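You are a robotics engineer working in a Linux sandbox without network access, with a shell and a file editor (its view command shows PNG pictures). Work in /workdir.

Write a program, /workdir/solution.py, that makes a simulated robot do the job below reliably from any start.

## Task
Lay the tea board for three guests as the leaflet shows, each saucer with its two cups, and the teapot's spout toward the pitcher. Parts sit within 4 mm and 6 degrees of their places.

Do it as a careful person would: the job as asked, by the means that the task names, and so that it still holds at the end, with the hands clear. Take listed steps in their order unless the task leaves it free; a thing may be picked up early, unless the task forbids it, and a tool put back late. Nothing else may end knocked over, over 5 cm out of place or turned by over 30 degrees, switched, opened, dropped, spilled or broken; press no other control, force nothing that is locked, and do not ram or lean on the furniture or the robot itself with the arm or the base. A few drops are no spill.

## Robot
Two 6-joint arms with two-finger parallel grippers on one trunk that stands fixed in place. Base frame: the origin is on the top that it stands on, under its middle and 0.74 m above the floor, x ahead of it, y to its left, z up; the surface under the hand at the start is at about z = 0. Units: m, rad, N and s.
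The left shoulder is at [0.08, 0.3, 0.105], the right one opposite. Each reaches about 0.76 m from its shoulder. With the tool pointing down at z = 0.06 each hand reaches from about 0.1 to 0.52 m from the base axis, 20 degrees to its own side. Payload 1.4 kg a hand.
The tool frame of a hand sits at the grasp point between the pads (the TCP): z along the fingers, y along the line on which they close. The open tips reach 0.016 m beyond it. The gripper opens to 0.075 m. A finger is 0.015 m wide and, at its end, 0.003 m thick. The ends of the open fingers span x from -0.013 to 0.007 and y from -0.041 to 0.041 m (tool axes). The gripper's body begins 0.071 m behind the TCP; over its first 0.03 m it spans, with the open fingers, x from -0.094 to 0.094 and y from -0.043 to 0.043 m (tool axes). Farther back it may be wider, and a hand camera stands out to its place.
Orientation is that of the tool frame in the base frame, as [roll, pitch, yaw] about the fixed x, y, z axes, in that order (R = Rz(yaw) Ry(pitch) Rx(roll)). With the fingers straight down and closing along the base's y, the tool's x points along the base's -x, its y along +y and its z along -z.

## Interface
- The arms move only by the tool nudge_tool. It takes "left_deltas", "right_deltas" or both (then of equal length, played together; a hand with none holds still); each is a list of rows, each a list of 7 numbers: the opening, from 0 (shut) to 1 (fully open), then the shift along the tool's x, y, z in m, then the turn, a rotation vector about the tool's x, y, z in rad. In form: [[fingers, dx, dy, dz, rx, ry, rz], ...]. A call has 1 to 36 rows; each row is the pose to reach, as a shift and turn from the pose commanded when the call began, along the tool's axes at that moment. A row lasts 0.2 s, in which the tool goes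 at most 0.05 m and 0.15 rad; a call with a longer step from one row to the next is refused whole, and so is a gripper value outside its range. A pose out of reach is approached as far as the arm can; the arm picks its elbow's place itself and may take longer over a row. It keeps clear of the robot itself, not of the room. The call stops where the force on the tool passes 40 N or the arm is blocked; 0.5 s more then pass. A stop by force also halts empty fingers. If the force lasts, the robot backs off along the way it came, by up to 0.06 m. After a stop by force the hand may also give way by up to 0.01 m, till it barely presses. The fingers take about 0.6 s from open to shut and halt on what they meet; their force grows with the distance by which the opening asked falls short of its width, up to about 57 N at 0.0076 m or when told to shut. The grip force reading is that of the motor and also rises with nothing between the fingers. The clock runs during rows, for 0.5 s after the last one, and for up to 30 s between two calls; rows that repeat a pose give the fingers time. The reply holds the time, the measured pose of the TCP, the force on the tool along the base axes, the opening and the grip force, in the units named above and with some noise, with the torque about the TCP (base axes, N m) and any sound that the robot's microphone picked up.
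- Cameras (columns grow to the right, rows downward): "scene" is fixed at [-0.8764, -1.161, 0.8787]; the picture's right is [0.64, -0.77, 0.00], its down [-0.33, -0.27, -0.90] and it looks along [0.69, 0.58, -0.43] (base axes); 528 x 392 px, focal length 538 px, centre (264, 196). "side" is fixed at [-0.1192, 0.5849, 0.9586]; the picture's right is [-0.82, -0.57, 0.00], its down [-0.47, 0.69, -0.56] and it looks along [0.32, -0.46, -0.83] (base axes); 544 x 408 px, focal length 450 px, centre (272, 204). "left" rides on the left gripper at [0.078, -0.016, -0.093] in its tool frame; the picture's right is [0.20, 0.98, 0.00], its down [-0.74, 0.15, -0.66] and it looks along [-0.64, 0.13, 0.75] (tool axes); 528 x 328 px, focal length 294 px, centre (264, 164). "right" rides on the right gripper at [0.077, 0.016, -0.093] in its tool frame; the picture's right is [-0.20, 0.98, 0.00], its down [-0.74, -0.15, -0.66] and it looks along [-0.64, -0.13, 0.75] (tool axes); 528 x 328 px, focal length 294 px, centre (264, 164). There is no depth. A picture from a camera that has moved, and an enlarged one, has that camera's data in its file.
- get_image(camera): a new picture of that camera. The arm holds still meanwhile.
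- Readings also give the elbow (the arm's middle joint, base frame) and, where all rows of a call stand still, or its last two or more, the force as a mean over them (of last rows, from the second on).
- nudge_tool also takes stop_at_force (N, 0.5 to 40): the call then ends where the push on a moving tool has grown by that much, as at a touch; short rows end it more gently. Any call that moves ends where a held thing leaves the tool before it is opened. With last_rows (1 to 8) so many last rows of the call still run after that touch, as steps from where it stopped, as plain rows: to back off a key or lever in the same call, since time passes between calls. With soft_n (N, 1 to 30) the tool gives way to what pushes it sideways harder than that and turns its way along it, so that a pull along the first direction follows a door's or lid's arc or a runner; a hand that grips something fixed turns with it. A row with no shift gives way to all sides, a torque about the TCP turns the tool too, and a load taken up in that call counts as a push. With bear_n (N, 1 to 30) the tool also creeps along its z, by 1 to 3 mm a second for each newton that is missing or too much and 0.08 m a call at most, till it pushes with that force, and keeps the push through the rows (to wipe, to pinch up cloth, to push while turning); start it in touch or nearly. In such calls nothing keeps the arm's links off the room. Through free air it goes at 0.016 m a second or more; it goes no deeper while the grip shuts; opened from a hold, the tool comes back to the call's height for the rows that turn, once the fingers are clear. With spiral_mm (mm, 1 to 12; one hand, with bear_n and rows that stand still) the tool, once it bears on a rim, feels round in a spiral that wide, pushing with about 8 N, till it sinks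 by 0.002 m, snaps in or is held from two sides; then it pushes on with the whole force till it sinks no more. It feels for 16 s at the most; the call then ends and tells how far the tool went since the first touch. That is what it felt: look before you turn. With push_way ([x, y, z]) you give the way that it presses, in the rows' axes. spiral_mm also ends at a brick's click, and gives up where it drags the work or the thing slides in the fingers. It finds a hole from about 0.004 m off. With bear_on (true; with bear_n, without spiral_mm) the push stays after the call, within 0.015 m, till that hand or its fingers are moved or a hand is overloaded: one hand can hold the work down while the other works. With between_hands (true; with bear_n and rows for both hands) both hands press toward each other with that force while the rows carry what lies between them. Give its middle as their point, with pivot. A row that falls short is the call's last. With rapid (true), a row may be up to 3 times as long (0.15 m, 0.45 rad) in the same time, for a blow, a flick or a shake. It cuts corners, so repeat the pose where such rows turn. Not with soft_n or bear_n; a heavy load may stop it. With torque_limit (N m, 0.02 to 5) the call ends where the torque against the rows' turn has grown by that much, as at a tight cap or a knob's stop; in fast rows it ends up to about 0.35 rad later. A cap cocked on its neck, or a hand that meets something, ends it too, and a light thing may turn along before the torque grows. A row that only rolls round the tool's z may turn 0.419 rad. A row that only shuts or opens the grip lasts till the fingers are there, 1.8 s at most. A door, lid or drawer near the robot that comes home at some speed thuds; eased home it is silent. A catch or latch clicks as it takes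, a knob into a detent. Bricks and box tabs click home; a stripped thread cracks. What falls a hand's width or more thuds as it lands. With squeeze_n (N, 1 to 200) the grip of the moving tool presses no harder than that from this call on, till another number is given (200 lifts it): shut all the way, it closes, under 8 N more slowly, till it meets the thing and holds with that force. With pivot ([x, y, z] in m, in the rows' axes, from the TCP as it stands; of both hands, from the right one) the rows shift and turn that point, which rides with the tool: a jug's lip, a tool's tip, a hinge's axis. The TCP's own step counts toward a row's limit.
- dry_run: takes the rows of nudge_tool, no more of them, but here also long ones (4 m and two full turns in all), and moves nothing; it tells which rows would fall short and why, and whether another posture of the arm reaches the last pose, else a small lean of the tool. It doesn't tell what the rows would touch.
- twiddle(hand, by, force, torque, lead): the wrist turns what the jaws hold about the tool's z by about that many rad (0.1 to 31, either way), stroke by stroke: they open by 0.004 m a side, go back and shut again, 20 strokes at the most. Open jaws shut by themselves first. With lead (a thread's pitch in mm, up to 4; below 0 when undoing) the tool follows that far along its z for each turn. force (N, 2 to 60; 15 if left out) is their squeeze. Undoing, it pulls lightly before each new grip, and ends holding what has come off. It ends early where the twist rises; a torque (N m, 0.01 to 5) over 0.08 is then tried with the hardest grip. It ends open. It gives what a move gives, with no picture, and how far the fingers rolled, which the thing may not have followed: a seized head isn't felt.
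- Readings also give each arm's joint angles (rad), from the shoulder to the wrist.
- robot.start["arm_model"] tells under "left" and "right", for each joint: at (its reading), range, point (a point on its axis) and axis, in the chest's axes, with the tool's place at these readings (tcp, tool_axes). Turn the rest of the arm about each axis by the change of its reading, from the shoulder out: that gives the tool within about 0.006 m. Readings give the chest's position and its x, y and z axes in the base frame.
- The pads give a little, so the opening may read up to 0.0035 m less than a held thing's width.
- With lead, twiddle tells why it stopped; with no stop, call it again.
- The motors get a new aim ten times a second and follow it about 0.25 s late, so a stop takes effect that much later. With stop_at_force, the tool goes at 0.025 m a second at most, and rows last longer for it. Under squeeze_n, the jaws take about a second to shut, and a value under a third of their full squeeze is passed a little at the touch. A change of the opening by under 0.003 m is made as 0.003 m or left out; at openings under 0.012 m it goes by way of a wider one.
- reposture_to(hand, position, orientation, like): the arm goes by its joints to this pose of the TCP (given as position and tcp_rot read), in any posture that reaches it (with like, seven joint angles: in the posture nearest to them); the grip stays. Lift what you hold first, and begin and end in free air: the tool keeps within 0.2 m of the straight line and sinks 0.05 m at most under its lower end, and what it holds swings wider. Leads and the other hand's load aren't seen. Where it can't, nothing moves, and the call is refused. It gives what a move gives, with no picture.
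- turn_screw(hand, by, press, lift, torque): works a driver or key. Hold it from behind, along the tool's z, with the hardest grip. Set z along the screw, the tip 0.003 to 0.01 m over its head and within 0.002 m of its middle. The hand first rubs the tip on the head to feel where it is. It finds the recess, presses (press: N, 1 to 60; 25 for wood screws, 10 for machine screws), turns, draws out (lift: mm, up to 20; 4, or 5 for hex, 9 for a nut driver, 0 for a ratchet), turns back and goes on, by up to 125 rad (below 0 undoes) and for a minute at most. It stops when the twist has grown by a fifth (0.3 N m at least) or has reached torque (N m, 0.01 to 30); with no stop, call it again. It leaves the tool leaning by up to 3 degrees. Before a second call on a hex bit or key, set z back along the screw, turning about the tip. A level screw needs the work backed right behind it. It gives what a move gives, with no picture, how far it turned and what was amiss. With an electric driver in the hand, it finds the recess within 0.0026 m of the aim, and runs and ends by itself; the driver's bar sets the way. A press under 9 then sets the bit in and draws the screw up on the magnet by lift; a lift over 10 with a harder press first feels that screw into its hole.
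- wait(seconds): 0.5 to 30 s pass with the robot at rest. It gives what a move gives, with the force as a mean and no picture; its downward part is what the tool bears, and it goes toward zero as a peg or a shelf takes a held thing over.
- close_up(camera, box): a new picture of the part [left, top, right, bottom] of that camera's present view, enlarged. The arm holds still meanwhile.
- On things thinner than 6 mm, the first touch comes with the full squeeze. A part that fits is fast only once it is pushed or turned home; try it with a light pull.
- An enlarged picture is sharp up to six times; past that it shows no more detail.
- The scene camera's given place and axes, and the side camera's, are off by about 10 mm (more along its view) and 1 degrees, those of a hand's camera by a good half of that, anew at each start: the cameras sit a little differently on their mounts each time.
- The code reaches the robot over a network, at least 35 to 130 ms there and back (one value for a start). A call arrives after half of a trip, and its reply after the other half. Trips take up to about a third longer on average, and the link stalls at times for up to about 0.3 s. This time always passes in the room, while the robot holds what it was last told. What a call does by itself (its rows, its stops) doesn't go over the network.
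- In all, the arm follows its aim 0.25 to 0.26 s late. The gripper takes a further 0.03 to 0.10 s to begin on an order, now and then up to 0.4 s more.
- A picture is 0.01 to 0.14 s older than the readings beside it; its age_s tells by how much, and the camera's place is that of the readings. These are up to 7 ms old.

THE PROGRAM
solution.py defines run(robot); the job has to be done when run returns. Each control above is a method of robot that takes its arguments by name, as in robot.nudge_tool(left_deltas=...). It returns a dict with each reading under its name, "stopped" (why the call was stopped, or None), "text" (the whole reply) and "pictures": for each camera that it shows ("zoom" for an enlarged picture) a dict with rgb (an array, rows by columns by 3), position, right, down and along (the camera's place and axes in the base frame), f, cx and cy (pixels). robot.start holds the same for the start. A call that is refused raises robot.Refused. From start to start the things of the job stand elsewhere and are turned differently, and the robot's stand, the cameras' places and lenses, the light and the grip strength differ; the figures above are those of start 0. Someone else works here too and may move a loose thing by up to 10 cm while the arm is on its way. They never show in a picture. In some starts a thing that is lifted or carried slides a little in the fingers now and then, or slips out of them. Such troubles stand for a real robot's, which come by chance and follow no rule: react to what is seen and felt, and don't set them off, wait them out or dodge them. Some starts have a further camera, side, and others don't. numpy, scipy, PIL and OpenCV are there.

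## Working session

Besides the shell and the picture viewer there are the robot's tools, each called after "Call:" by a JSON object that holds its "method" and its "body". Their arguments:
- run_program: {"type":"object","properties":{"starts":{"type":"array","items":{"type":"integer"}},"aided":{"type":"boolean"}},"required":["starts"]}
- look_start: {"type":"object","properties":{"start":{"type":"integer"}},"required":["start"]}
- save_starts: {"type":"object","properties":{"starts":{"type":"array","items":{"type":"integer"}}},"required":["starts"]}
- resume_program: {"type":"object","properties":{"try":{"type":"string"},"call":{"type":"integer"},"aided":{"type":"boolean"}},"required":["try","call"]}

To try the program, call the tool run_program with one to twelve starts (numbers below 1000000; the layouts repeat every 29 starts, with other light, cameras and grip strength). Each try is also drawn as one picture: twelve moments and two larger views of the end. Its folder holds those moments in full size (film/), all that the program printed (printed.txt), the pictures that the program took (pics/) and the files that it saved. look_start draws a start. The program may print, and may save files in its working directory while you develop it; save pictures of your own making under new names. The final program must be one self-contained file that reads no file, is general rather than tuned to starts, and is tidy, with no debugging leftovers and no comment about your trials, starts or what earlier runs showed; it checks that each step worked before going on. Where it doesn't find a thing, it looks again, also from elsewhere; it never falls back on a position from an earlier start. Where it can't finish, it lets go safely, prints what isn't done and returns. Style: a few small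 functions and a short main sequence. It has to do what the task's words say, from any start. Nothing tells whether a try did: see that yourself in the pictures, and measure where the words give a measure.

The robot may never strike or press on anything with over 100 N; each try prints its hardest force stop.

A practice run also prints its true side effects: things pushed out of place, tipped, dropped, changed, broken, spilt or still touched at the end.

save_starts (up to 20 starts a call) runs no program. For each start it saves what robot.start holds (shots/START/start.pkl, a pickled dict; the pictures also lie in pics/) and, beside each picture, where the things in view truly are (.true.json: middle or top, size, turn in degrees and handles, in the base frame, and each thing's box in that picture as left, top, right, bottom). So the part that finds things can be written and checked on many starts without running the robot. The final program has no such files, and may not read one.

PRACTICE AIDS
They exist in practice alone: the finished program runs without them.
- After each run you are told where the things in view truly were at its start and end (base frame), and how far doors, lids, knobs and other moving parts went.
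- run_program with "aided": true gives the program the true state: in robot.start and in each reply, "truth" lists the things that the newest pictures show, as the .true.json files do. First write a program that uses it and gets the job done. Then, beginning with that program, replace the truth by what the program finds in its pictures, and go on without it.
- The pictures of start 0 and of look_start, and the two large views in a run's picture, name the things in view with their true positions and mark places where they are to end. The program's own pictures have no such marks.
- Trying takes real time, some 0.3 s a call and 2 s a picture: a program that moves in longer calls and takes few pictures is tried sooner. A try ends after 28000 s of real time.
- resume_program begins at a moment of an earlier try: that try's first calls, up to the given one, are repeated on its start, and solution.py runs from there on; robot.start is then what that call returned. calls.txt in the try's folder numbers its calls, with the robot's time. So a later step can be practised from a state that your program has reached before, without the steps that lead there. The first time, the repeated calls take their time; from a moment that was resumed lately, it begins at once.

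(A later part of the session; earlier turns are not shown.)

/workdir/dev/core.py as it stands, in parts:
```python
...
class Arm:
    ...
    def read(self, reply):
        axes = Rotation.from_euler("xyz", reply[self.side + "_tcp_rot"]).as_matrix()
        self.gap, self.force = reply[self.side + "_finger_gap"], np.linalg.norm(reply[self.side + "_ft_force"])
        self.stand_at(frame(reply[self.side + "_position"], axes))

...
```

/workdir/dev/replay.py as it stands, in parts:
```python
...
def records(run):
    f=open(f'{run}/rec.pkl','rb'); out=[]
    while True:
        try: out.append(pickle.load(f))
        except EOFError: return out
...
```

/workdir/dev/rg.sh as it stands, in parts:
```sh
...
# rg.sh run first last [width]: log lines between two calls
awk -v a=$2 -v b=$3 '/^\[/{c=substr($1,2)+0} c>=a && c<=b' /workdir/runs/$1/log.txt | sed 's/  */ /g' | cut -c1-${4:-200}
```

```bash
cd /workdir/dev; for s in 2030 2031 2045 2048; do echo == $s; grep -h "ROLLED\|RESULT\|TROUBLE\|PLACED\|PUT\|NOT FOUND" ../runs/040_start$s/log.txt | sed 's/ stray.*//' | cut -c1-120; done
```

```text
== 2030
[87 147s] PLACED block [-0.4 -0.7 -0.3  0.1  0.3  0.1]
[237 652s] ROLLED -7
[267 711s] PLACED scoop [-0.1 -0.4  0.1  0.1  0.2 -0. ]
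[271 725s] RESULT twist 0 seen True [([0.435, 0.14, 0.093], -90.0)]
[280 735s] TROUBLE the fingers missed the scoop
[295 758s] TROUBLE the fingers missed the scoop
[378 981s] ROLLED -88
== 2031
[72 112s] PLACED block [ 0.4 -0.1 -0.4  0.2  0.2  0. ]
[90 160s] ROLLED -90
[119 209s] PLACED scoop [-0.4 -0.4 -0.1  0.6  0.1 -0.3]
[121 215s] RESULT twist 0 seen True [([0.435, 0.039, 0.093], -90.0)]
[130 225s] TROUBLE the fingers missed the scoop
[147 268s] TROUBLE the fingers missed the scoop
[226 547s] TROUBLE the fingers missed the scoop
[313 904s] ROLLED -91
[347 960s] PLACED scoop [-0.2 -0.9 -0.   0.8  0.  -0.9]
[349 964s] RESULT twist 0 seen True [([0.435, 0.039, 0.093], -91.0)]
[358 974s] TROUBLE the fingers missed the scoop
[375 1018s] TROUBLE the fingers missed the scoop
[394 1064s] TROUBLE the fingers missed the scoop
[429 1213s] NOT FOUND scoop [623.5 554.    6. ] 0 table truth ([0.435, 0.04, 0.093], 0)
== 2045
[90 149s] PLACED block [-0.3  0.2 -0.4 -0.1  0.1 -0.4]
[110 190s] ROLLED 178
[138 250s] TROUBLE the scoop has slid too far in the fingers
[175 295s] PLACED scoop [ 0.4 -0.5  0.   0.2  0.3  0.3]
[177 310s] RESULT twist 1 seen True [([0.434, 0.239, 0.093], -2.0)]
[203 368s] ROLLED -177
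[205 390s] TROUBLE the scoop has to be taken in another way
[250 457s] PLACED scoop [-0.1 -0.6  0.2 -0.1 -0.1 -0.1]
[260 507s] TROUBLE the fingers missed the scoop
[275 552s] TROUBLE the fingers missed the scoop
[328 655s] PUT scoop [ 0.2  0.9 -2.1 -0.5  8.7  0.2]
[330 657s] TROUBLE the scoop has to be taken in another way
[332 660s] RESULT twist 0 seen True [([0.435, 0.239, 0.093], -91.0)]
[354 699s] ROLLED -177
[356 721s] TROUBLE the scoop has to be taken in another way
[358 727s] TROUBLE the scoop has to be taken in another way
[367 746s] TROUBLE the fingers missed the scoop
[399 806s] TROUBLE the scoop has shifted in the fingers
[436 850s] PLACED scoop [-0.3  0.1  0.1  0.3  0.8  0. ]
[438 853s] RESULT twist 0 seen True [([0.435, 0.24, 0.093], 89.0)]
[446 862s] TROUBLE the fingers missed the scoop
[453 877s] ROLLED -170
[520 1027s] TROUBLE the scoop has slid too far in the fingers
[538 1056s] TROUBLE the scoop has slid too far in the fingers
[592 1136s] PLACED scoop [-0.1  0.   0.2 -0.  -0.2  0.9]
[602 1184s] TROUBLE the fingers missed the scoop
[608 1202s] NOT FOUND scoop [426.9 238.8  92.4] 90 table truth ([0.435, 0.239, 0.093], 0)
== 2048
[71 112s] PLACED block [-0.  -0.5 -0.4  0.2 -0.1 -0.2]
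[101 201s] ROLLED 179
[175 347s] PLACED scoop [ 0.1  0.3 -0.1  0.1 -0.1  0.5]
[204 403s] PLACED scoop [-0.4 -0.2 -0.1  0.3  0.1 -0.9]
[207 415s] RESULT twist 0 seen True [([0.386, 0.19, 0.093], -91.0)]
[218 435s] TROUBLE the fingers missed the scoop
[252 511s] ROLLED -175
[254 541s] TROUBLE the scoop has to be taken in another way
[304 613s] PLACED scoop [ 0.1  0.1 -0.1  0.1 -0.  -0.9]
[333 667s] PLACED scoop [ 0.5  0.1 -0.1  0.2  0.2 -0.7]
[336 678s] RESULT twist 0 seen True [([0.384, 0.189, 0.093], -90.0)]
[348 698s] TROUBLE the fingers missed the scoop
[375 758s] ROLLED -89
[410 817s] PLACED scoop [ 0.2 -0.3  0.   0.2  0.3 -2.2]
[413 829s] RESULT twist 0 seen True [([0.384, 0.19, 0.093], -92.0)]
[424 848s] TROUBLE the fingers missed the scoop
[458 928s] ROLLED -89
[493 994s] PLACED scoop [-0.7 -0.   0.   0.3  0.1 -1.3]
[496 1006s] RESULT twist 0 seen True [([0.386, 0.19, 0.093], -91.0)]
[506 1025s] TROUBLE the fingers missed the scoop
[523 1052s] TROUBLE the fingers missed the scoop
[567 1167s] ROLLED -90
```

```bash
cd /workdir/dev; for s in 2033 2037; do echo == $s; grep -h "ROLLED\|RESULT\|TROUBLE\|PLACED\|PUT\|FOUND\|SHOVE\|RIGHT\|ASIDE\|DRAG" ../runs/040_start$s/log.txt | sed 's/ stray.*//' | cut -c1-130; done
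```

```text
== 2033
[72 112s] PLACED block [-0.3 -0.1 -0.2 -0.1  0.1 -0.2]
[94 162s] FOUND scoop [328.   48.9   9.8] 1 fallen truth ([0.335, 0.05, 0.006], 90)
[94 162s] ROLLED -179
[131 229s] PLACED scoop [-0.1 -0.2 -0.1  0.  -0.1  0.1]
[163 276s] PLACED scoop [-0.9  0.1 -0.1 -0.2  0.   0.7]
[165 280s] RESULT twist 0 seen True [([0.436, 0.44, 0.093], -90.0)]
[175 290s] TROUBLE the fingers missed the scoop
[207 398s] FOUND scoop [481.4 390.   37.6] 2 fallen truth ([0.484, 0.391, 0.039], 92)
[207 398s] ROLLED -91
[213 422s] TROUBLE the fingers can't get at the scoop
[219 432s] TROUBLE the fingers can't get at the scoop
[233 454s] ASIDE scoop
[240 464s] TROUBLE the fingers can't get at the scoop
[242 467s] TROUBLE the scoop has to be taken in another way
[257 488s] ASIDE scoop
[270 508s] TROUBLE the block is not where it was
[277 523s] ASIDE scoop
[290 555s] FOUND block [298.1 274.8  38.9] 90 fallen truth ([0.301, 0.275, 0.041], 90)
[290 555s] RIGHT block 90 [298.1 274.8  38.9] 5.6 left w50 1 > 1 up 90 [235.1  36.8]
[304 590s] ASIDE block
[311 613s] FOUND block [250.5  56.6  14.6] 90 fallen truth ([0.254, 0.057, 0.015], 90)
[311 613s] RIGHT block 90 [250.5  56.6  14.6] 2.4 left w66 40 > 50 up 0 [149.5 -19.1]
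[328 662s] ASIDE block
[337 697s] FOUND block [148.5 -19.6  25. ] 0 table truth ([0.152, -0.019, 0.025], 0)
[367 750s] PLACED block [-0.3  0.2 -0.3 -0.1  0.1  0. ]
[400 789s] PLACED scoop [ 0.1 -0.3 -0.1  0.1  0.2 -0.2]
[408 812s] TROUBLE the fingers missed the scoop
[414 824s] FOUND scoop [432.6 439.   97.2] 89 seat truth ([0.435, 0.439, 0.093], 0)
[423 839s] TROUBLE the fingers missed the scoop
[429 850s] FOUND scoop [433.  438.1  96.7] 88 seat truth ([0.435, 0.439, 0.093], 0)
[440 867s] TROUBLE the fingers missed the scoop
[446 878s] FOUND scoop [433.2 438.7  98.9] 89 seat truth ([0.435, 0.439, 0.093], 0)
[448 886s] TROUBLE the scoop has to be taken in another way
[463 924s] ASIDE scoop
[490 955s] PLACED scoop [ 0.3  0.1 -0.1 -0.1  0.1  0.3]
[492 959s] RESULT twist 0 seen True [([0.434, 0.439, 0.093], -92.0)]
[500 968s] TROUBLE the fingers missed the scoop
[527 1042s] FOUND scoop [414.  365.8  41.1] 4 fallen truth ([0.417, 0.361, 0.039], 92)
[527 1042s] ROLLED -88
[536 1084s] TROUBLE the fingers can't get at the scoop
[538 1087s] TROUBLE the scoop has to be taken in another way
[540 1091s] TROUBLE the scoop has to be taken in another way
[554 1111s] TROUBLE the block is not where it was
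[561 1127s] ASIDE scoop
[567 1141s] FOUND block [416.8 520.2  28.9] 88 fallen truth ([0.418, 0.52, 0.03], 90)
[567 1141s] RIGHT block 88 [416.8 520.2  28.9] 5.9 left w66 12 > 12 up 88 [235.5  76.2]
[582 1176s] ASIDE block
[589 1194s] FOUND block [249.6  58.4  13.6] 91 fallen truth ([0.252, 0.06, 0.015], 90)
[589 1194s] RIGHT block 91 [249.6  58.4  13.6] 2.2 right w66 51 > 40 up 0 [ 268.9 -230.9]
== 2037
[74 112s] PLACED block [-0.  -0.1 -0.4  0.3  0.1 -0.6]
[94 167s] FOUND scoop [114.1  57.2   6. ] 0 table truth ([0.113, 0.059, 0.006], 90)
[113 231s] FOUND scoop [208.9 167.   10.1] 3 fallen truth ([0.21, 0.168, 0.01], 87)
[113 231s] ROLLED -89
[149 292s] PLACED scoop [-0.2 -0.   0.1  0.2  0.1 -1.5]
[151 296s] RESULT twist 0 seen True [([0.435, -0.06, 0.093], -92.0)]
[161 315s] TROUBLE the fingers missed the scoop
[169 338s] FOUND scoop [437.5 -63.7  92.8] 90 fallen truth ([0.436, -0.06, 0.093], 0)
[169 338s] ROLLED -59
[169 338s] RIGHT scoop 90 [437.5 -63.7  92.8] 1.4 left w12 55 > 35 up 90 [301.6 263.3]
[188 389s] ASIDE scoop
[195 404s] FOUND scoop [280.4 324.9  10.8] 3 fallen truth ([0.279, 0.329, 0.01], 87)
[208 440s] TROUBLE the scoop has slid too far in the fingers
[216 455s] ASIDE scoop
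[250 493s] PLACED scoop [-0.1 -0.2 -0.   0.2  0.1 -0.5]
[252 496s] RESULT twist 0 seen True [([0.435, -0.06, 0.093], -91.0)]
[262 515s] TROUBLE the fingers missed the scoop
[442 1224s] NOT FOUND scoop [ 805.2 -464.3    6. ] 0 table truth ([0.393, 0.06, 0.026], 84)
```

```bash
cd /workdir/dev; sed -n '/^\[151 /,/^\[161 /p;/^\[252 /,/^\[262 /p' ../runs/040_start2037/log.txt | cut -c1-230; ./rg.sh 040_start2037 253 262 200; cat src/p7_arm.py | sed -n '/def glide/,$p'
```

```text
[151 296s] RESULT twist 0 seen True [([0.435, -0.06, 0.093], -92.0)]
[151 296s] PLAN scoop 1.0 right tilt 45 45 at [434.8 -61.6  23.7] 
      see board:280=93 scoop:138=90 block:191=92
      see board:271=95 scoop:162=84 block:210=94
[158 312s] grasp [ 0.1 -0.4  1.   0.1 -0.   0.1]
[161 315s] TROUBLE the fingers missed the scoop
[252 496s] RESULT twist 0 seen True [([0.435, -0.06, 0.093], -91.0)]
[252 496s] PLAN scoop 1.0 right tilt 45 45 at [437.1 -64.2  23.5] 
      see board:301=94 scoop:136=91 block:186=86
      see board:261=94 scoop:163=82 block:220=90
[259 512s] grasp [-0.3 -0.9 -0.6  0.2  0.3  0.1]
[262 515s] TROUBLE the fingers missed the scoop
[259 512s] grasp [-0.3 -0.9 -0.6 0.2 0.3 0.1]
[262 515s] TROUBLE the fingers missed the scoop
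[262 515s] SEARCH scoop
 see board:986=90 board:785=91 board:866=88 scoop:67/63/40=93/92/73
    def glide(self, hand, pace=0.5, **options):
        """Goes straight to a pose. True if nothing stopped it."""
        step = step_of(inv(self.pose) @ hand)
        return not self.play(eased(length(step) / pace)[:, None] * step, **options)

    def miss(self, hand, point):
        """How far a point of the hand is from where a pose would have it, along the room's axes."""
        back = shift(*-(hand @ point)[:3, 3])
        return step_of(back @ self.pose @ inv(back @ hand))

    def creep(self, hand, point, tolerances, tries):
        """Corrects the pose until a point of the hand is where it should be, or the hand bears on something."""
        for _ in range(tries):
            if np.linalg.norm(self.miss(hand, point) / tolerances) > 1 and self.force < 22:
                self.glide(hand)

    def lower(self, hand, point, wriggle=False):
        """Goes down to a pose, in growing circles while it is held up. True if a point of the hand gets there."""
        self.glide(hand, 0.2)
        aim, pivot = hand, shift(*(hand @ point)[:3, 3])
        for radius in (2.2 * MM, 3.5 * MM, 5 * MM)[:2 + wriggle]:
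            miss = self.miss(hand, point)
            if miss[2] > HELD_UP or wriggle:
                x, y, turn = CIRCLE.T * radius
                centre = shift(*-miss[:2] / 2, -MM * (miss[2] > HELD_UP))
                circle = shift(x, y) @ centre @ pivot @ spin(Z_AXIS, turn / 0.12) @ inv(pivot) @ aim
                self.play([step_of(step) for step in inv(aim) @ circle])
                note("circle", self, radius, miss, self.miss(hand, point))
                aim, wriggle = circle[-1], False
        arrived = self.miss(hand, point)[2] < HELD_UP
        if np.linalg.norm(self.miss(aim, point)[:3]) > HELD_UP:
            self.play([step_of(inv(aim) @ shift(z=1 * MM) @ self.pose)])
        return arrived

    def withdraw(self):
        self.glide(standoff(self.pose))

    def grip(self, gap, squeeze=20):
        self.opening = min(gap / FULL_GAP, 1.0)
        self.play(np.zeros((2, 6)), squeeze_n=squeeze)
```

```bash
cd /workdir/dev; export OMP_NUM_THREADS=1 OPENBLAS_NUM_THREADS=1; cat > t38.py <<'E'
from ov import *
np.set_printoptions(precision=1,suppress=True,linewidth=200)
R=records('/workdir/runs/'+sys.argv[1])
for c in range(int(sys.argv[2]),int(sys.argv[3])+1):
    n,kw,r=R[c]
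    if n=='nudge_tool':
        s='left' if 'left_deltas' in kw else 'right'; rows=np.array(kw[s+'_deltas']); print(c,s,len(rows),f'open {rows[-1,0]*75:.0f}',rows[-1,1:4]*1e3,'pos',np.array(r[s+'_position'])*1e3,'gap',round(r[s+'_finger_gap']*1e3,1),'F',np.array(r[s+'_ft_force']),(r['stopped'] or '')[:50])
    else: print(c,n,[(x['name'][-5:],x['centre'],x['tilt']) for x in r.get('truth',[]) if x['name'][-5:] in('scoop','block')])
E
python t38.py 040_start2037 156 163; python t38.py 040_start2037 257 266;  python t38.py 040_start2048 214 219; python ov.py 040_start2037 156:scoop 257:scoop 257 2>&1 | tail -1
```

```text
156 right 3 open 23 [-1.1  0.9 31.9] pos [413.8 -63.4 105.6] gap 22.7 F [-0.2  0.4  1.4] 
157 get_image [('block', [0.418, -0.06, 0.039], 0), ('scoop', [0.435, -0.06, 0.093], 0)]
158 right 3 open 23 [ 0.7  0.3 22.1] pos [428.1 -63.5  89.9] gap 22.7 F [ 0.3 -0.5  1.8] 
159 right 2 open 0 [0. 0. 0.] pos [428.3 -62.2  88.9] gap 19.2 F [0.2 0.1 1.5] 
160 right 2 open 23 [0. 0. 0.] pos [428.4 -63.5  88.4] gap 23.2 F [0.7 0.9 1.4] 
161 right 4 open 23 [  0.8   0.  -54.1] pos [390.9 -60.2 124.7] gap 23.2 F [ 0.2 -0.7 -3.1] 
162 right 9 open 23 [ 55.2 -84.3 -33. ] pos [ 321.4 -138.5  109. ] gap 23.2 F [-0.6  0.5 -1.6] 
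163 get_image [('block', [0.418, -0.06, 0.039], 0), ('scoop', [0.436, -0.06, 0.093], 0)]
257 right 3 open 23 [-1.9  0.1 32.6] pos [414.  -63.6 105.8] gap 23.2 F [-1.5 -1.   1.7] 
258 get_image [('block', [0.418, -0.06, 0.039], 0), ('scoop', [0.435, -0.06, 0.093], 0)]
259 right 3 open 23 [ 1.6  0.9 21.9] pos [427.7 -63.3  87.9] gap 23.2 F [-3.  -2.4  0.1] 
260 right 2 open 0 [0. 0. 0.] pos [428.5 -62.5  88.2] gap 19.0 F [-1.8 -2.  -0.2] 
261 right 2 open 23 [0. 0. 0.] pos [429.  -62.2  88.7] gap 23.1 F [ 0.1 -0.1  1.1] 
262 right 4 open 23 [  0.9   0.1 -54.2] pos [390.9 -60.  123.6] gap 23.1 F [ 0.2 -0.3 -1.5] 
263 right 9 open 23 [ 55.1 -83.6 -33.9] pos [ 322.5 -139.6  109.7] gap 23.1 F [-4.3 -2.4 -1.3] 
264 get_image [('block', [0.418, -0.06, 0.039], 0), ('scoop', [0.436, -0.059, 0.093], 0)]
265 right 20 open 23 [ 520.6 -190.4 -235.8] pos [ -10.9 -617.7  259.2] gap 23.1 F [ 0.4 -1.7  0.7] 
266 left 24 open 36 [-408.9 -505.6 -261.9] pos [346.5  39.2 111.2] gap 36.4 F [-0.4  0.5  0.6] 
214 left 4 open 23 [ 0.4  1.9 24.2] pos [375.1 188.9 105.6] gap 22.6 F [-2.2  0.1  0.2] 
215 left 2 open 23 [-1.2  0.1 -2.6] pos [375.9 188.7 108.8] gap 22.6 F [-0.3 -0.4 -0.6] 
216 left 2 open 0 [0. 0. 0.] pos [375.6 187.9 109.1] gap 20.6 F [ 0.1  0.5 -0.8] 
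217 left 2 open 23 [0. 0. 0.] pos [375.9 187.7 109.5] gap 23.6 F [-1.   0.7 -1.2] 
218 left 4 open 23 [  1.   -0.1 -54.2] pos [337.3 186.8 146.2] gap 23.6 F [ 0.3  0.1 -1.1] 
219 left 17 open 23 [-77.8 -55.3  30.4] pos [410.6 128.6 176.8] gap 23.6 F [-1.8  0.7 -1.1] 
```

View /workdir/dev/a.png

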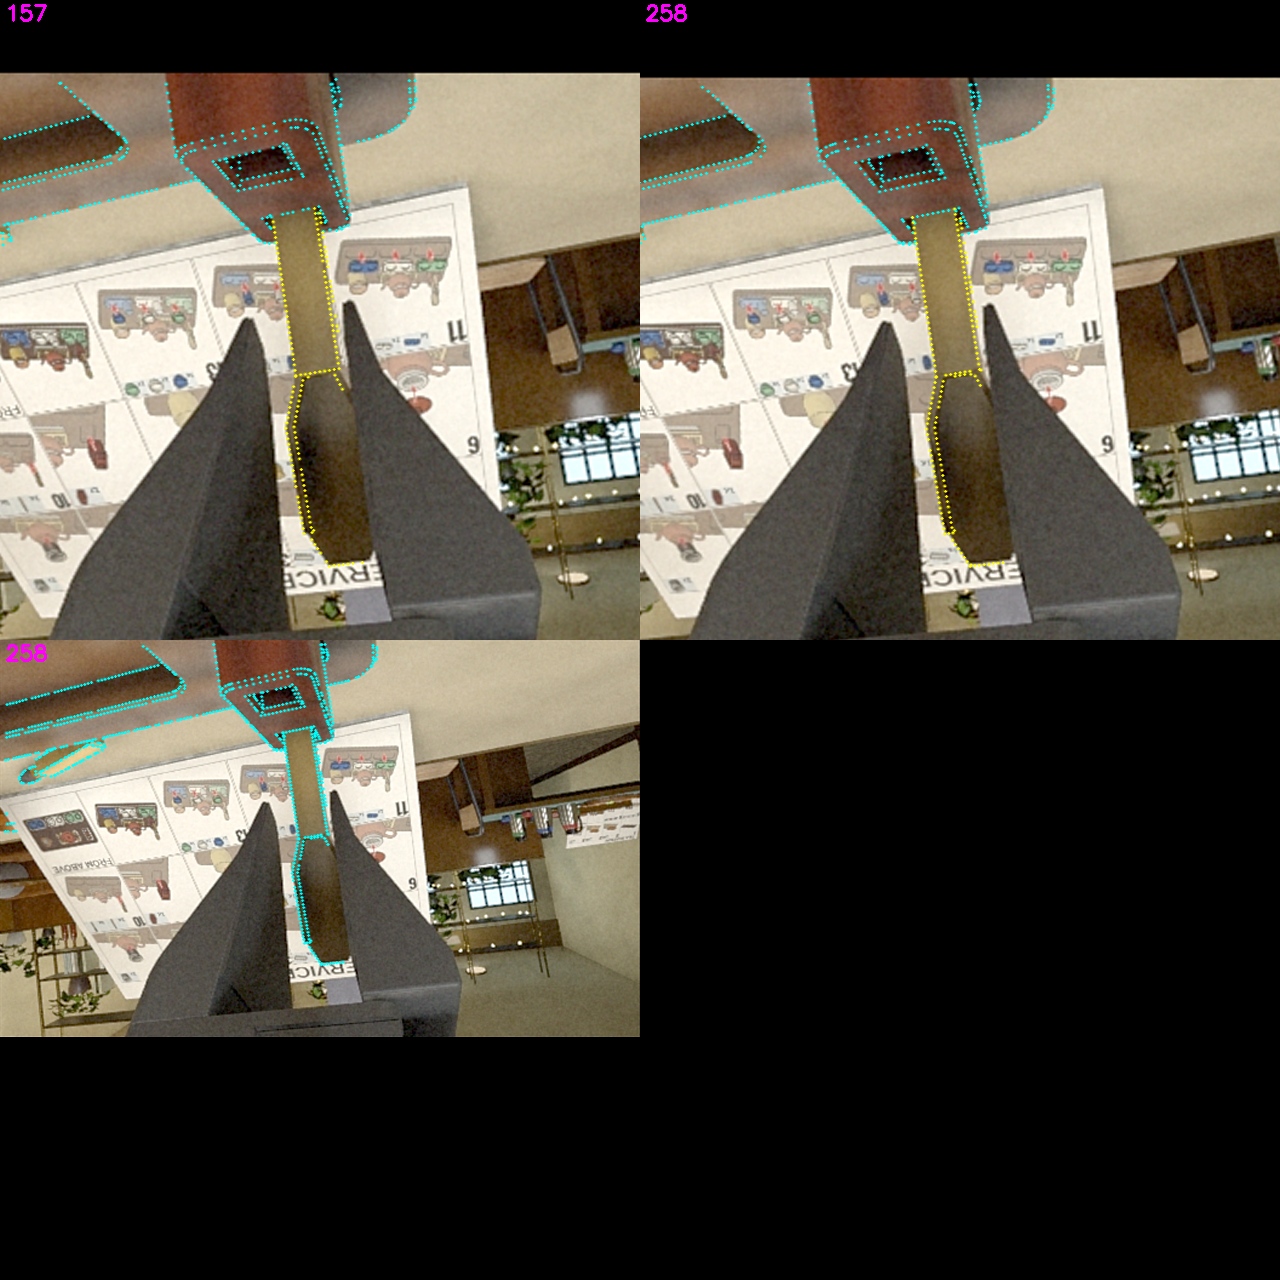

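```bash
cd /workdir/dev; export OMP_NUM_THREADS=1 OPENBLAS_NUM_THREADS=1; sed -n '/^\[262 515s\] SEARCH/,/^\[28[0-9] /p' ../runs/040_start2037/log.txt | cut -c1-200 | head -8; python t38.py 040_start2037 267 275 | cut -c1-150; echo; sed -n '/^\[207 398s\] ROLLED/,/^\[270 /p' ../runs/040_start2033/log.txt | grep -v "  see " | cut -c1-160; python t38.py 040_start2033 540 554 | cut -c1-150
```

```text
[262 515s] SEARCH scoop
      see board:986=90 board:785=91 board:866=88 scoop:67/63/40=93/92/73
[270 538s] seated? scoop True 67/0.91/0.60 64/0.93/0.52 42/0.71/0.16
[270 538s] find scoop 0.29 False False [514.9 634.4   5.3]
[270 538s] find scoop 0.25 False False [435.7 426.3   6.2]
[270 538s] find scoop -0.23 False False [ 500.6 -128.7    6. ]
[270 538s] find scoop -0.34 False False [667.3  86.2   5.5]
      see f89:0.56*189 f90:0.57*184 f89:0.51*190
267 get_image [('block', [0.418, -0.06, 0.039], 0), ('scoop', [0.436, -0.059, 0.093], 0)]
268 left 24 open 36 [ 638.1  -51.8 -277. ] pos [-11.1 618.  256.2] gap 36.4 F [-0.7 -1.6 -1.7] 
269 right 20 open 23 [-470.4  329.1 -268.3] pos [ 437.6 -200.   105.6] gap 23.1 F [-5.2 -1.4 -1.9] 
270 get_image [('block', [0.418, -0.06, 0.039], 0), ('scoop', [0.436, -0.059, 0.093], 0)]
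271 right 20 open 23 [ 336.2  501.2 -189.1] pos [ -11.3 -616.9  256.5] gap 23.1 F [ 0.   0.5 -1.4] 
272 left 13 open 36 [-406.3  -49.6 -151.6] pos [378.4 504.6 104.2] gap 36.4 F [-3.  -3.2 -1.4] 
273 get_image [('block', [0.418, -0.06, 0.039], 0), ('scoop', [0.436, -0.059, 0.093], 0)]
274 left 12 open 36 [ -82.9 -118.2   33. ] pos [497.2 416.4  82. ] gap 36.4 F [1.5 0.7 0.3] 
275 get_image [('block', [0.418, -0.06, 0.039], 0), ('scoop', [0.436, -0.059, 0.093], 0)]

[207 398s] ROLLED -91
[207 398s] PLAN scoop 3.0 left tilt 8 10 twist 0 > 1 at [428.  433.6  39.8] ('spot', array([170.3,  45.9]))
[207 398s] PLAN scoop 3.2 left tilt 3 5 twist 0 > 2 at [428.  433.6  39.8] ('spot', array([206.6, -32.4]))
[212 421s] grasp [-6.4  5.2 15.2  1.7  0.8  0. ]
[213 422s] TROUBLE the fingers can't get at the scoop
[213 422s] PLAN scoop 3.8 left tilt 23 25 twist 0 > 1 at [427.5 433.2  40.7] ('spot', array([170.3,  45.9]))
[213 422s] PLAN scoop 3.9 left tilt 28 30 twist 0 > 2 at [427.5 433.2  40.7] ('spot', array([289.6,  48.7]))
[218 430s] grasp [-7.9  4.5 11.4  0.7  0.7  0.7]
[219 432s] TROUBLE the fingers can't get at the scoop
[219 432s] PLAN scoop 4.1 left tilt 38 40 twist 0 > 1 at [427.2 433.   40.8] ('spot', array([182.2, 314.4]))
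[219 432s] PLAN scoop 4.5 left tilt 33 35 twist 0 > 2 at [427.2 433.   40.8] ('spot', array([289.6,  48.7]))
[224 441s] grasp [ 0.9  0.7 -1.5 -0.2 -0.1 -0.1]
[233 454s] ASIDE scoop
[233 454s] PLAN scoop 2.0 left tilt -21 70 twist 1 > 1 at [183.3 315.8  13.5] 
[233 454s] PLAN scoop 3.0 left tilt -6 -5 twist 1 > 2 at [183.3 315.8  13.5] ('spot', array([188.6,  91.2]))
[239 463s] grasp [-11.  -15.3  14.1  -4.4   2.5   0.5]
[240 464s] TROUBLE the fingers can't get at the scoop
[240 464s] PLAN scoop 2.8 left tilt -21 70 twist 1 > 1 at [183.3 315.4  14.1] 
[240 464s] PLAN scoop 3.3 left tilt 4 5 twist 1 > 2 at [183.3 315.4  14.1] ('spot', array([206.6, -32.4]))
[242 467s] TROUBLE the scoop has to be taken in another way
[242 467s] PLAN scoop 3.3 left tilt 12 20 twist 1 > 1 at [182.2 309.   21.7] ('spot', array([170.3,  45.9]))
[242 467s] PLAN scoop 3.4 left tilt 7 15 twist 1 > 2 at [182.2 309.   21.7] ('spot', array([210.4, -26.9]))
[248 475s] grasp [-0.   1.4 -0.2  0.3 -0.2  0. ]
[257 488s] ASIDE scoop
[257 488s] PLAN scoop 2.0 left tilt -24 70 twist 1 > 1 at [170.2  45.6  17.7] 
[257 488s] PLAN scoop 2.9 left tilt -24 70 twist 1 > 2 at [170.2  45.6  17.7] 
[264 498s] grasp [-0.2 -0.7  0.  -0.2 -0.   0.2]
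[270 508s] TROUBLE the block is not where it was
540 get_image [('block', [0.414, 0.424, 0.041], 90), ('scoop', [0.416, 0.366, 0.039], 92)]
541 left 5 open 23 [19.3 -0.5 14.5] pos [417.5 365.8 120.1] gap 23.2 F [ 0.   0.3 -1.3] 
542 get_image [('block', [0.414, 0.424, 0.041], 90), ('scoop', [0.416, 0.366, 0.039], 92)]
543 left 2 open 23 [ 0.4 -0.1  1.1] pos [417.5 366.7 120.9] gap 23.2 F [-2.7  0.9 -1.5] 
544 left 3 open 23 [-13.4  -1.7  37.4] pos [412.4 364.6  81.5] gap 23.2 F [-1.3  0.1  0.9] 
545 get_image [('block', [0.414, 0.424, 0.041], 90), ('scoop', [0.416, 0.366, 0.039], 92)]
546 left 4 open 23 [-7.2  4.3 24.5] pos [417.  360.4  56.6] gap 23.2 F [-1.5 -0.1  1.2] 
547 left 2 open 23 [-0.4 -2.6  0.9] pos [414.9 360.6  53.4] gap 23.2 F [ 2.9 -0.1  0. ] 
548 left 1 open 23 [ 0.7 -0.6 -2.2] pos [415.  360.   54.7] gap 23.2 F [ 1.5  0.7 -0.5] 
549 left 2 open 0 [0. 0. 0.] pos [415.7 360.7  55.8] gap 11.3 F [ 2.6 -0.8  0. ] 
550 left 3 open 0 [  7.9   0.5 -34.1] pos [414.4 360.9  88.4] gap 11.3 F [ 0.2  0.8 -2.2] 
551 left 26 open 0 [ 92.1 -13.  -45. ] pos [423.1 439.6 157.3] gap 11.3 F [-0.4  0.7  0.8] 
552 get_image [('block', [0.418, 0.52, 0.03], 90), ('scoop', [0.437, 0.44, 0.154], 1)]
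553 close_up [('block', [0.418, 0.52, 0.03], 90), ('scoop', [0.437, 0.44, 0.154], 1)]
554 close_up [('block', [0.418, 0.52, 0.03], 90), ('scoop', [0.437, 0.44, 0.153], 1)]
```

```bash
cd /workdir/dev; export OMP_NUM_THREADS=1 OPENBLAS_NUM_THREADS=1; python - <<'E'
import glob,re,numpy as np
rows=[]
for f in sorted(glob.glob('../runs/0[34]*/log.txt')):
    L=open(f).read().split('\n')
    for i,l in enumerate(L):
        if 'seated?' in l and ' True ' in l:
            fits=np.array([[float(x) for x in w.split('/')] for w in l.split() if w.count('/')==2])
            if not len(fits): continue
            h=np.average(fits[:,1],weights=fits[:,0]); m=np.average(fits[:,2],weights=fits[:,0])
            nxt=next((x for x in L[i:] if 'FOUND' in x),'')
            if h>0.66: print(f[8:22],l.split('seated?')[1].split('True')[0],len(fits),f'hits {h:.2f} fill min {fits[:,2].min():.2f} mean {m:.2f}','|',nxt.split(']',2)[-1][-62:])
E
grep -n "def solids" -B6 -A6 src/p6_world.py; grep -n "solids(" src/*.py | cut -c1-150
```

```text
034_start1046/  white saucer  3 hits 0.69 fill min 0.96 mean 0.98 |  1 seat truth ([0.332, 0.096, 0.034], 0)
034_start1046/  scoop  3 hits 0.75 fill min 0.54 mean 0.64 |  90 seat truth ([0.436, 0.239, 0.093], 0)
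040_start2030/  scoop  3 hits 0.91 fill min 0.66 mean 0.68 |  90 seat truth ([0.435, 0.139, 0.093], 0)
040_start2030/  scoop  3 hits 0.89 fill min 0.63 mean 0.68 |  90 seat truth ([0.435, 0.139, 0.093], 0)
040_start2031/  scoop  3 hits 0.92 fill min 0.54 mean 0.58 |  89 seat truth ([0.435, 0.04, 0.093], 0)
040_start2031/  scoop  3 hits 0.78 fill min 0.20 mean 0.50 |  89 seat truth ([0.434, 0.039, 0.093], 0)
040_start2031/  scoop  1 hits 0.89 fill min 0.63 mean 0.63 |  89 seat truth ([0.434, 0.039, 0.093], 0)
040_start2031/  scoop  3 hits 0.76 fill min 0.34 mean 0.52 |  88 seat truth ([0.435, 0.039, 0.093], 0)
040_start2031/  scoop  1 hits 0.89 fill min 0.63 mean 0.63 |  88 seat truth ([0.435, 0.039, 0.093], 0)
040_start2031/  scoop  2 hits 0.89 fill min 0.57 mean 0.59 |  90 seat truth ([0.434, 0.04, 0.093], 0)
040_start2031/  scoop  2 hits 0.86 fill min 0.59 mean 0.60 |  89 seat truth ([0.435, 0.04, 0.093], 0)
040_start2031/  scoop  3 hits 0.80 fill min 0.34 mean 0.53 |  0 table truth ([0.435, 0.04, 0.093], 0)
040_start2033/  scoop  3 hits 0.91 fill min 0.20 mean 0.42 |  2 fallen truth ([0.484, 0.391, 0.039], 92)
040_start2033/  scoop  2 hits 0.81 fill min 0.45 mean 0.50 |  89 seat truth ([0.435, 0.439, 0.093], 0)
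040_start2033/  scoop  3 hits 0.82 fill min 0.47 mean 0.51 |  88 seat truth ([0.435, 0.439, 0.093], 0)
040_start2033/  scoop  3 hits 0.84 fill min 0.45 mean 0.53 |  89 seat truth ([0.435, 0.439, 0.093], 0)
040_start2033/  scoop  3 hits 0.86 fill min 0.17 mean 0.40 |  4 fallen truth ([0.417, 0.361, 0.039], 92)
040_start2037/  scoop  3 hits 0.89 fill min 0.18 mean 0.46 |  90 fallen truth ([0.436, -0.06, 0.093], 0)
040_start2037/  scoop  3 hits 0.87 fill min 0.16 mean 0.46 |  0 table truth ([0.393, 0.06, 0.026], 84)
040_start2045/  scoop  3 hits 0.72 fill min 0.55 mean 0.62 |  90 seat truth ([0.435, 0.239, 0.093], 0)
040_start2045/  scoop  3 hits 0.74 fill min 0.57 mean 0.61 |  90 seat truth ([0.435, 0.239, 0.093], 0)
040_start2048/  scoop  3 hits 0.86 fill min 0.44 mean 0.65 |  90 seat truth ([0.385, 0.19, 0.093], 0)
040_start2048/  scoop  3 hits 0.79 fill min 0.50 mean 0.68 |  90 seat truth ([0.384, 0.189, 0.093], 0)
040_start2048/  scoop  3 hits 0.80 fill min 0.53 mean 0.68 |  89 seat truth ([0.385, 0.189, 0.093], 0)
040_start2048/  scoop  3 hits 0.75 fill min 0.57 mean 0.69 |  90 seat truth ([0.386, 0.19, 0.093], 0)
040_start2048/  scoop  3 hits 0.81 fill min 0.50 mean 0.67 |  90 seat truth ([0.386, 0.19, 0.093], 0)
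339-        self.things = table_setting(self.filter)
340-        self.fixtures = [(FOOT, shift(0.06, y)) for y in (-0.3, 0.3)] + [(POLE, np.eye(4))]
341-
342-    def known(self, but=None):
343-        return [thing for thing in self.things.values() if thing.known and thing is not but]
344-
345:    def solids(self, but=None):
346-        return self.fixtures + [(thing.shape, thing.pose) for thing in self.known(but)]
347-
348-    def near(self, point, also):
349-        """The things worth a look from a point, the largest first."""
350-        ranges = {thing: np.linalg.norm(thing.middle - point) - thing.shape.radius for thing in self.known()}
351-        near = [thing for thing in sorted(ranges, key=ranges.get)[:7] if ranges[thing] < 0.2]
src/p6_world.py:345:    def solids(self, but=None):
src/p6_world.py:373:        others = self.solids(but=thing) + [screen for arm, _, gap in view.stances for screen in arm.screens(gap)]
src/p6_world.py:545:            taken |= any(shape.distance(moved(inv(place), middle)) < 3 * MM for shape, place in self.solids())
src/p8_plan.py:53:    relief, body = Relief(world.solids(but=arm.load)), arm.body(max(arm.gap, arm.opening * FULL_GAP))
src/p8_plan.py:88:    relief, options = Relief(world.solids()), []
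src/p8_plan.py:164:    thing, relief = arm.load, Relief(world.solids(but=arm.load))
src/p8_plan.py:179:    return Relief(world.solids(but=thing) + itself)
src/p8_plan.py:202:    kind, relief, around = thing.kind, Relief(world.solids(but=thing)), surroundings(world, thing)
src/p8_plan.py:251:    relief, moves = Relief(world.solids(but=thing)), [Move(np.inf, *[None] * 4)]
src/p8_plan.py:291:    kind, relief, best = thing.kind, Relief(world.solids(but=thing)), (np.inf, None)
src/p8_plan.py:324:                             for shape, pose in world.solids(but=thing)])
src/p8_plan.py:335:    relief, around, best = Relief(world.solids(but=thing)), Relief(world.solids()), (np.inf, None)
src/p9_job.py:109:        relief = surroundings(self.world, thing) if gap else Relief(self.world.solids(but=thing))
src/p9_job.py:163:        relief = Relief(self.world.solids(but=thing))
```

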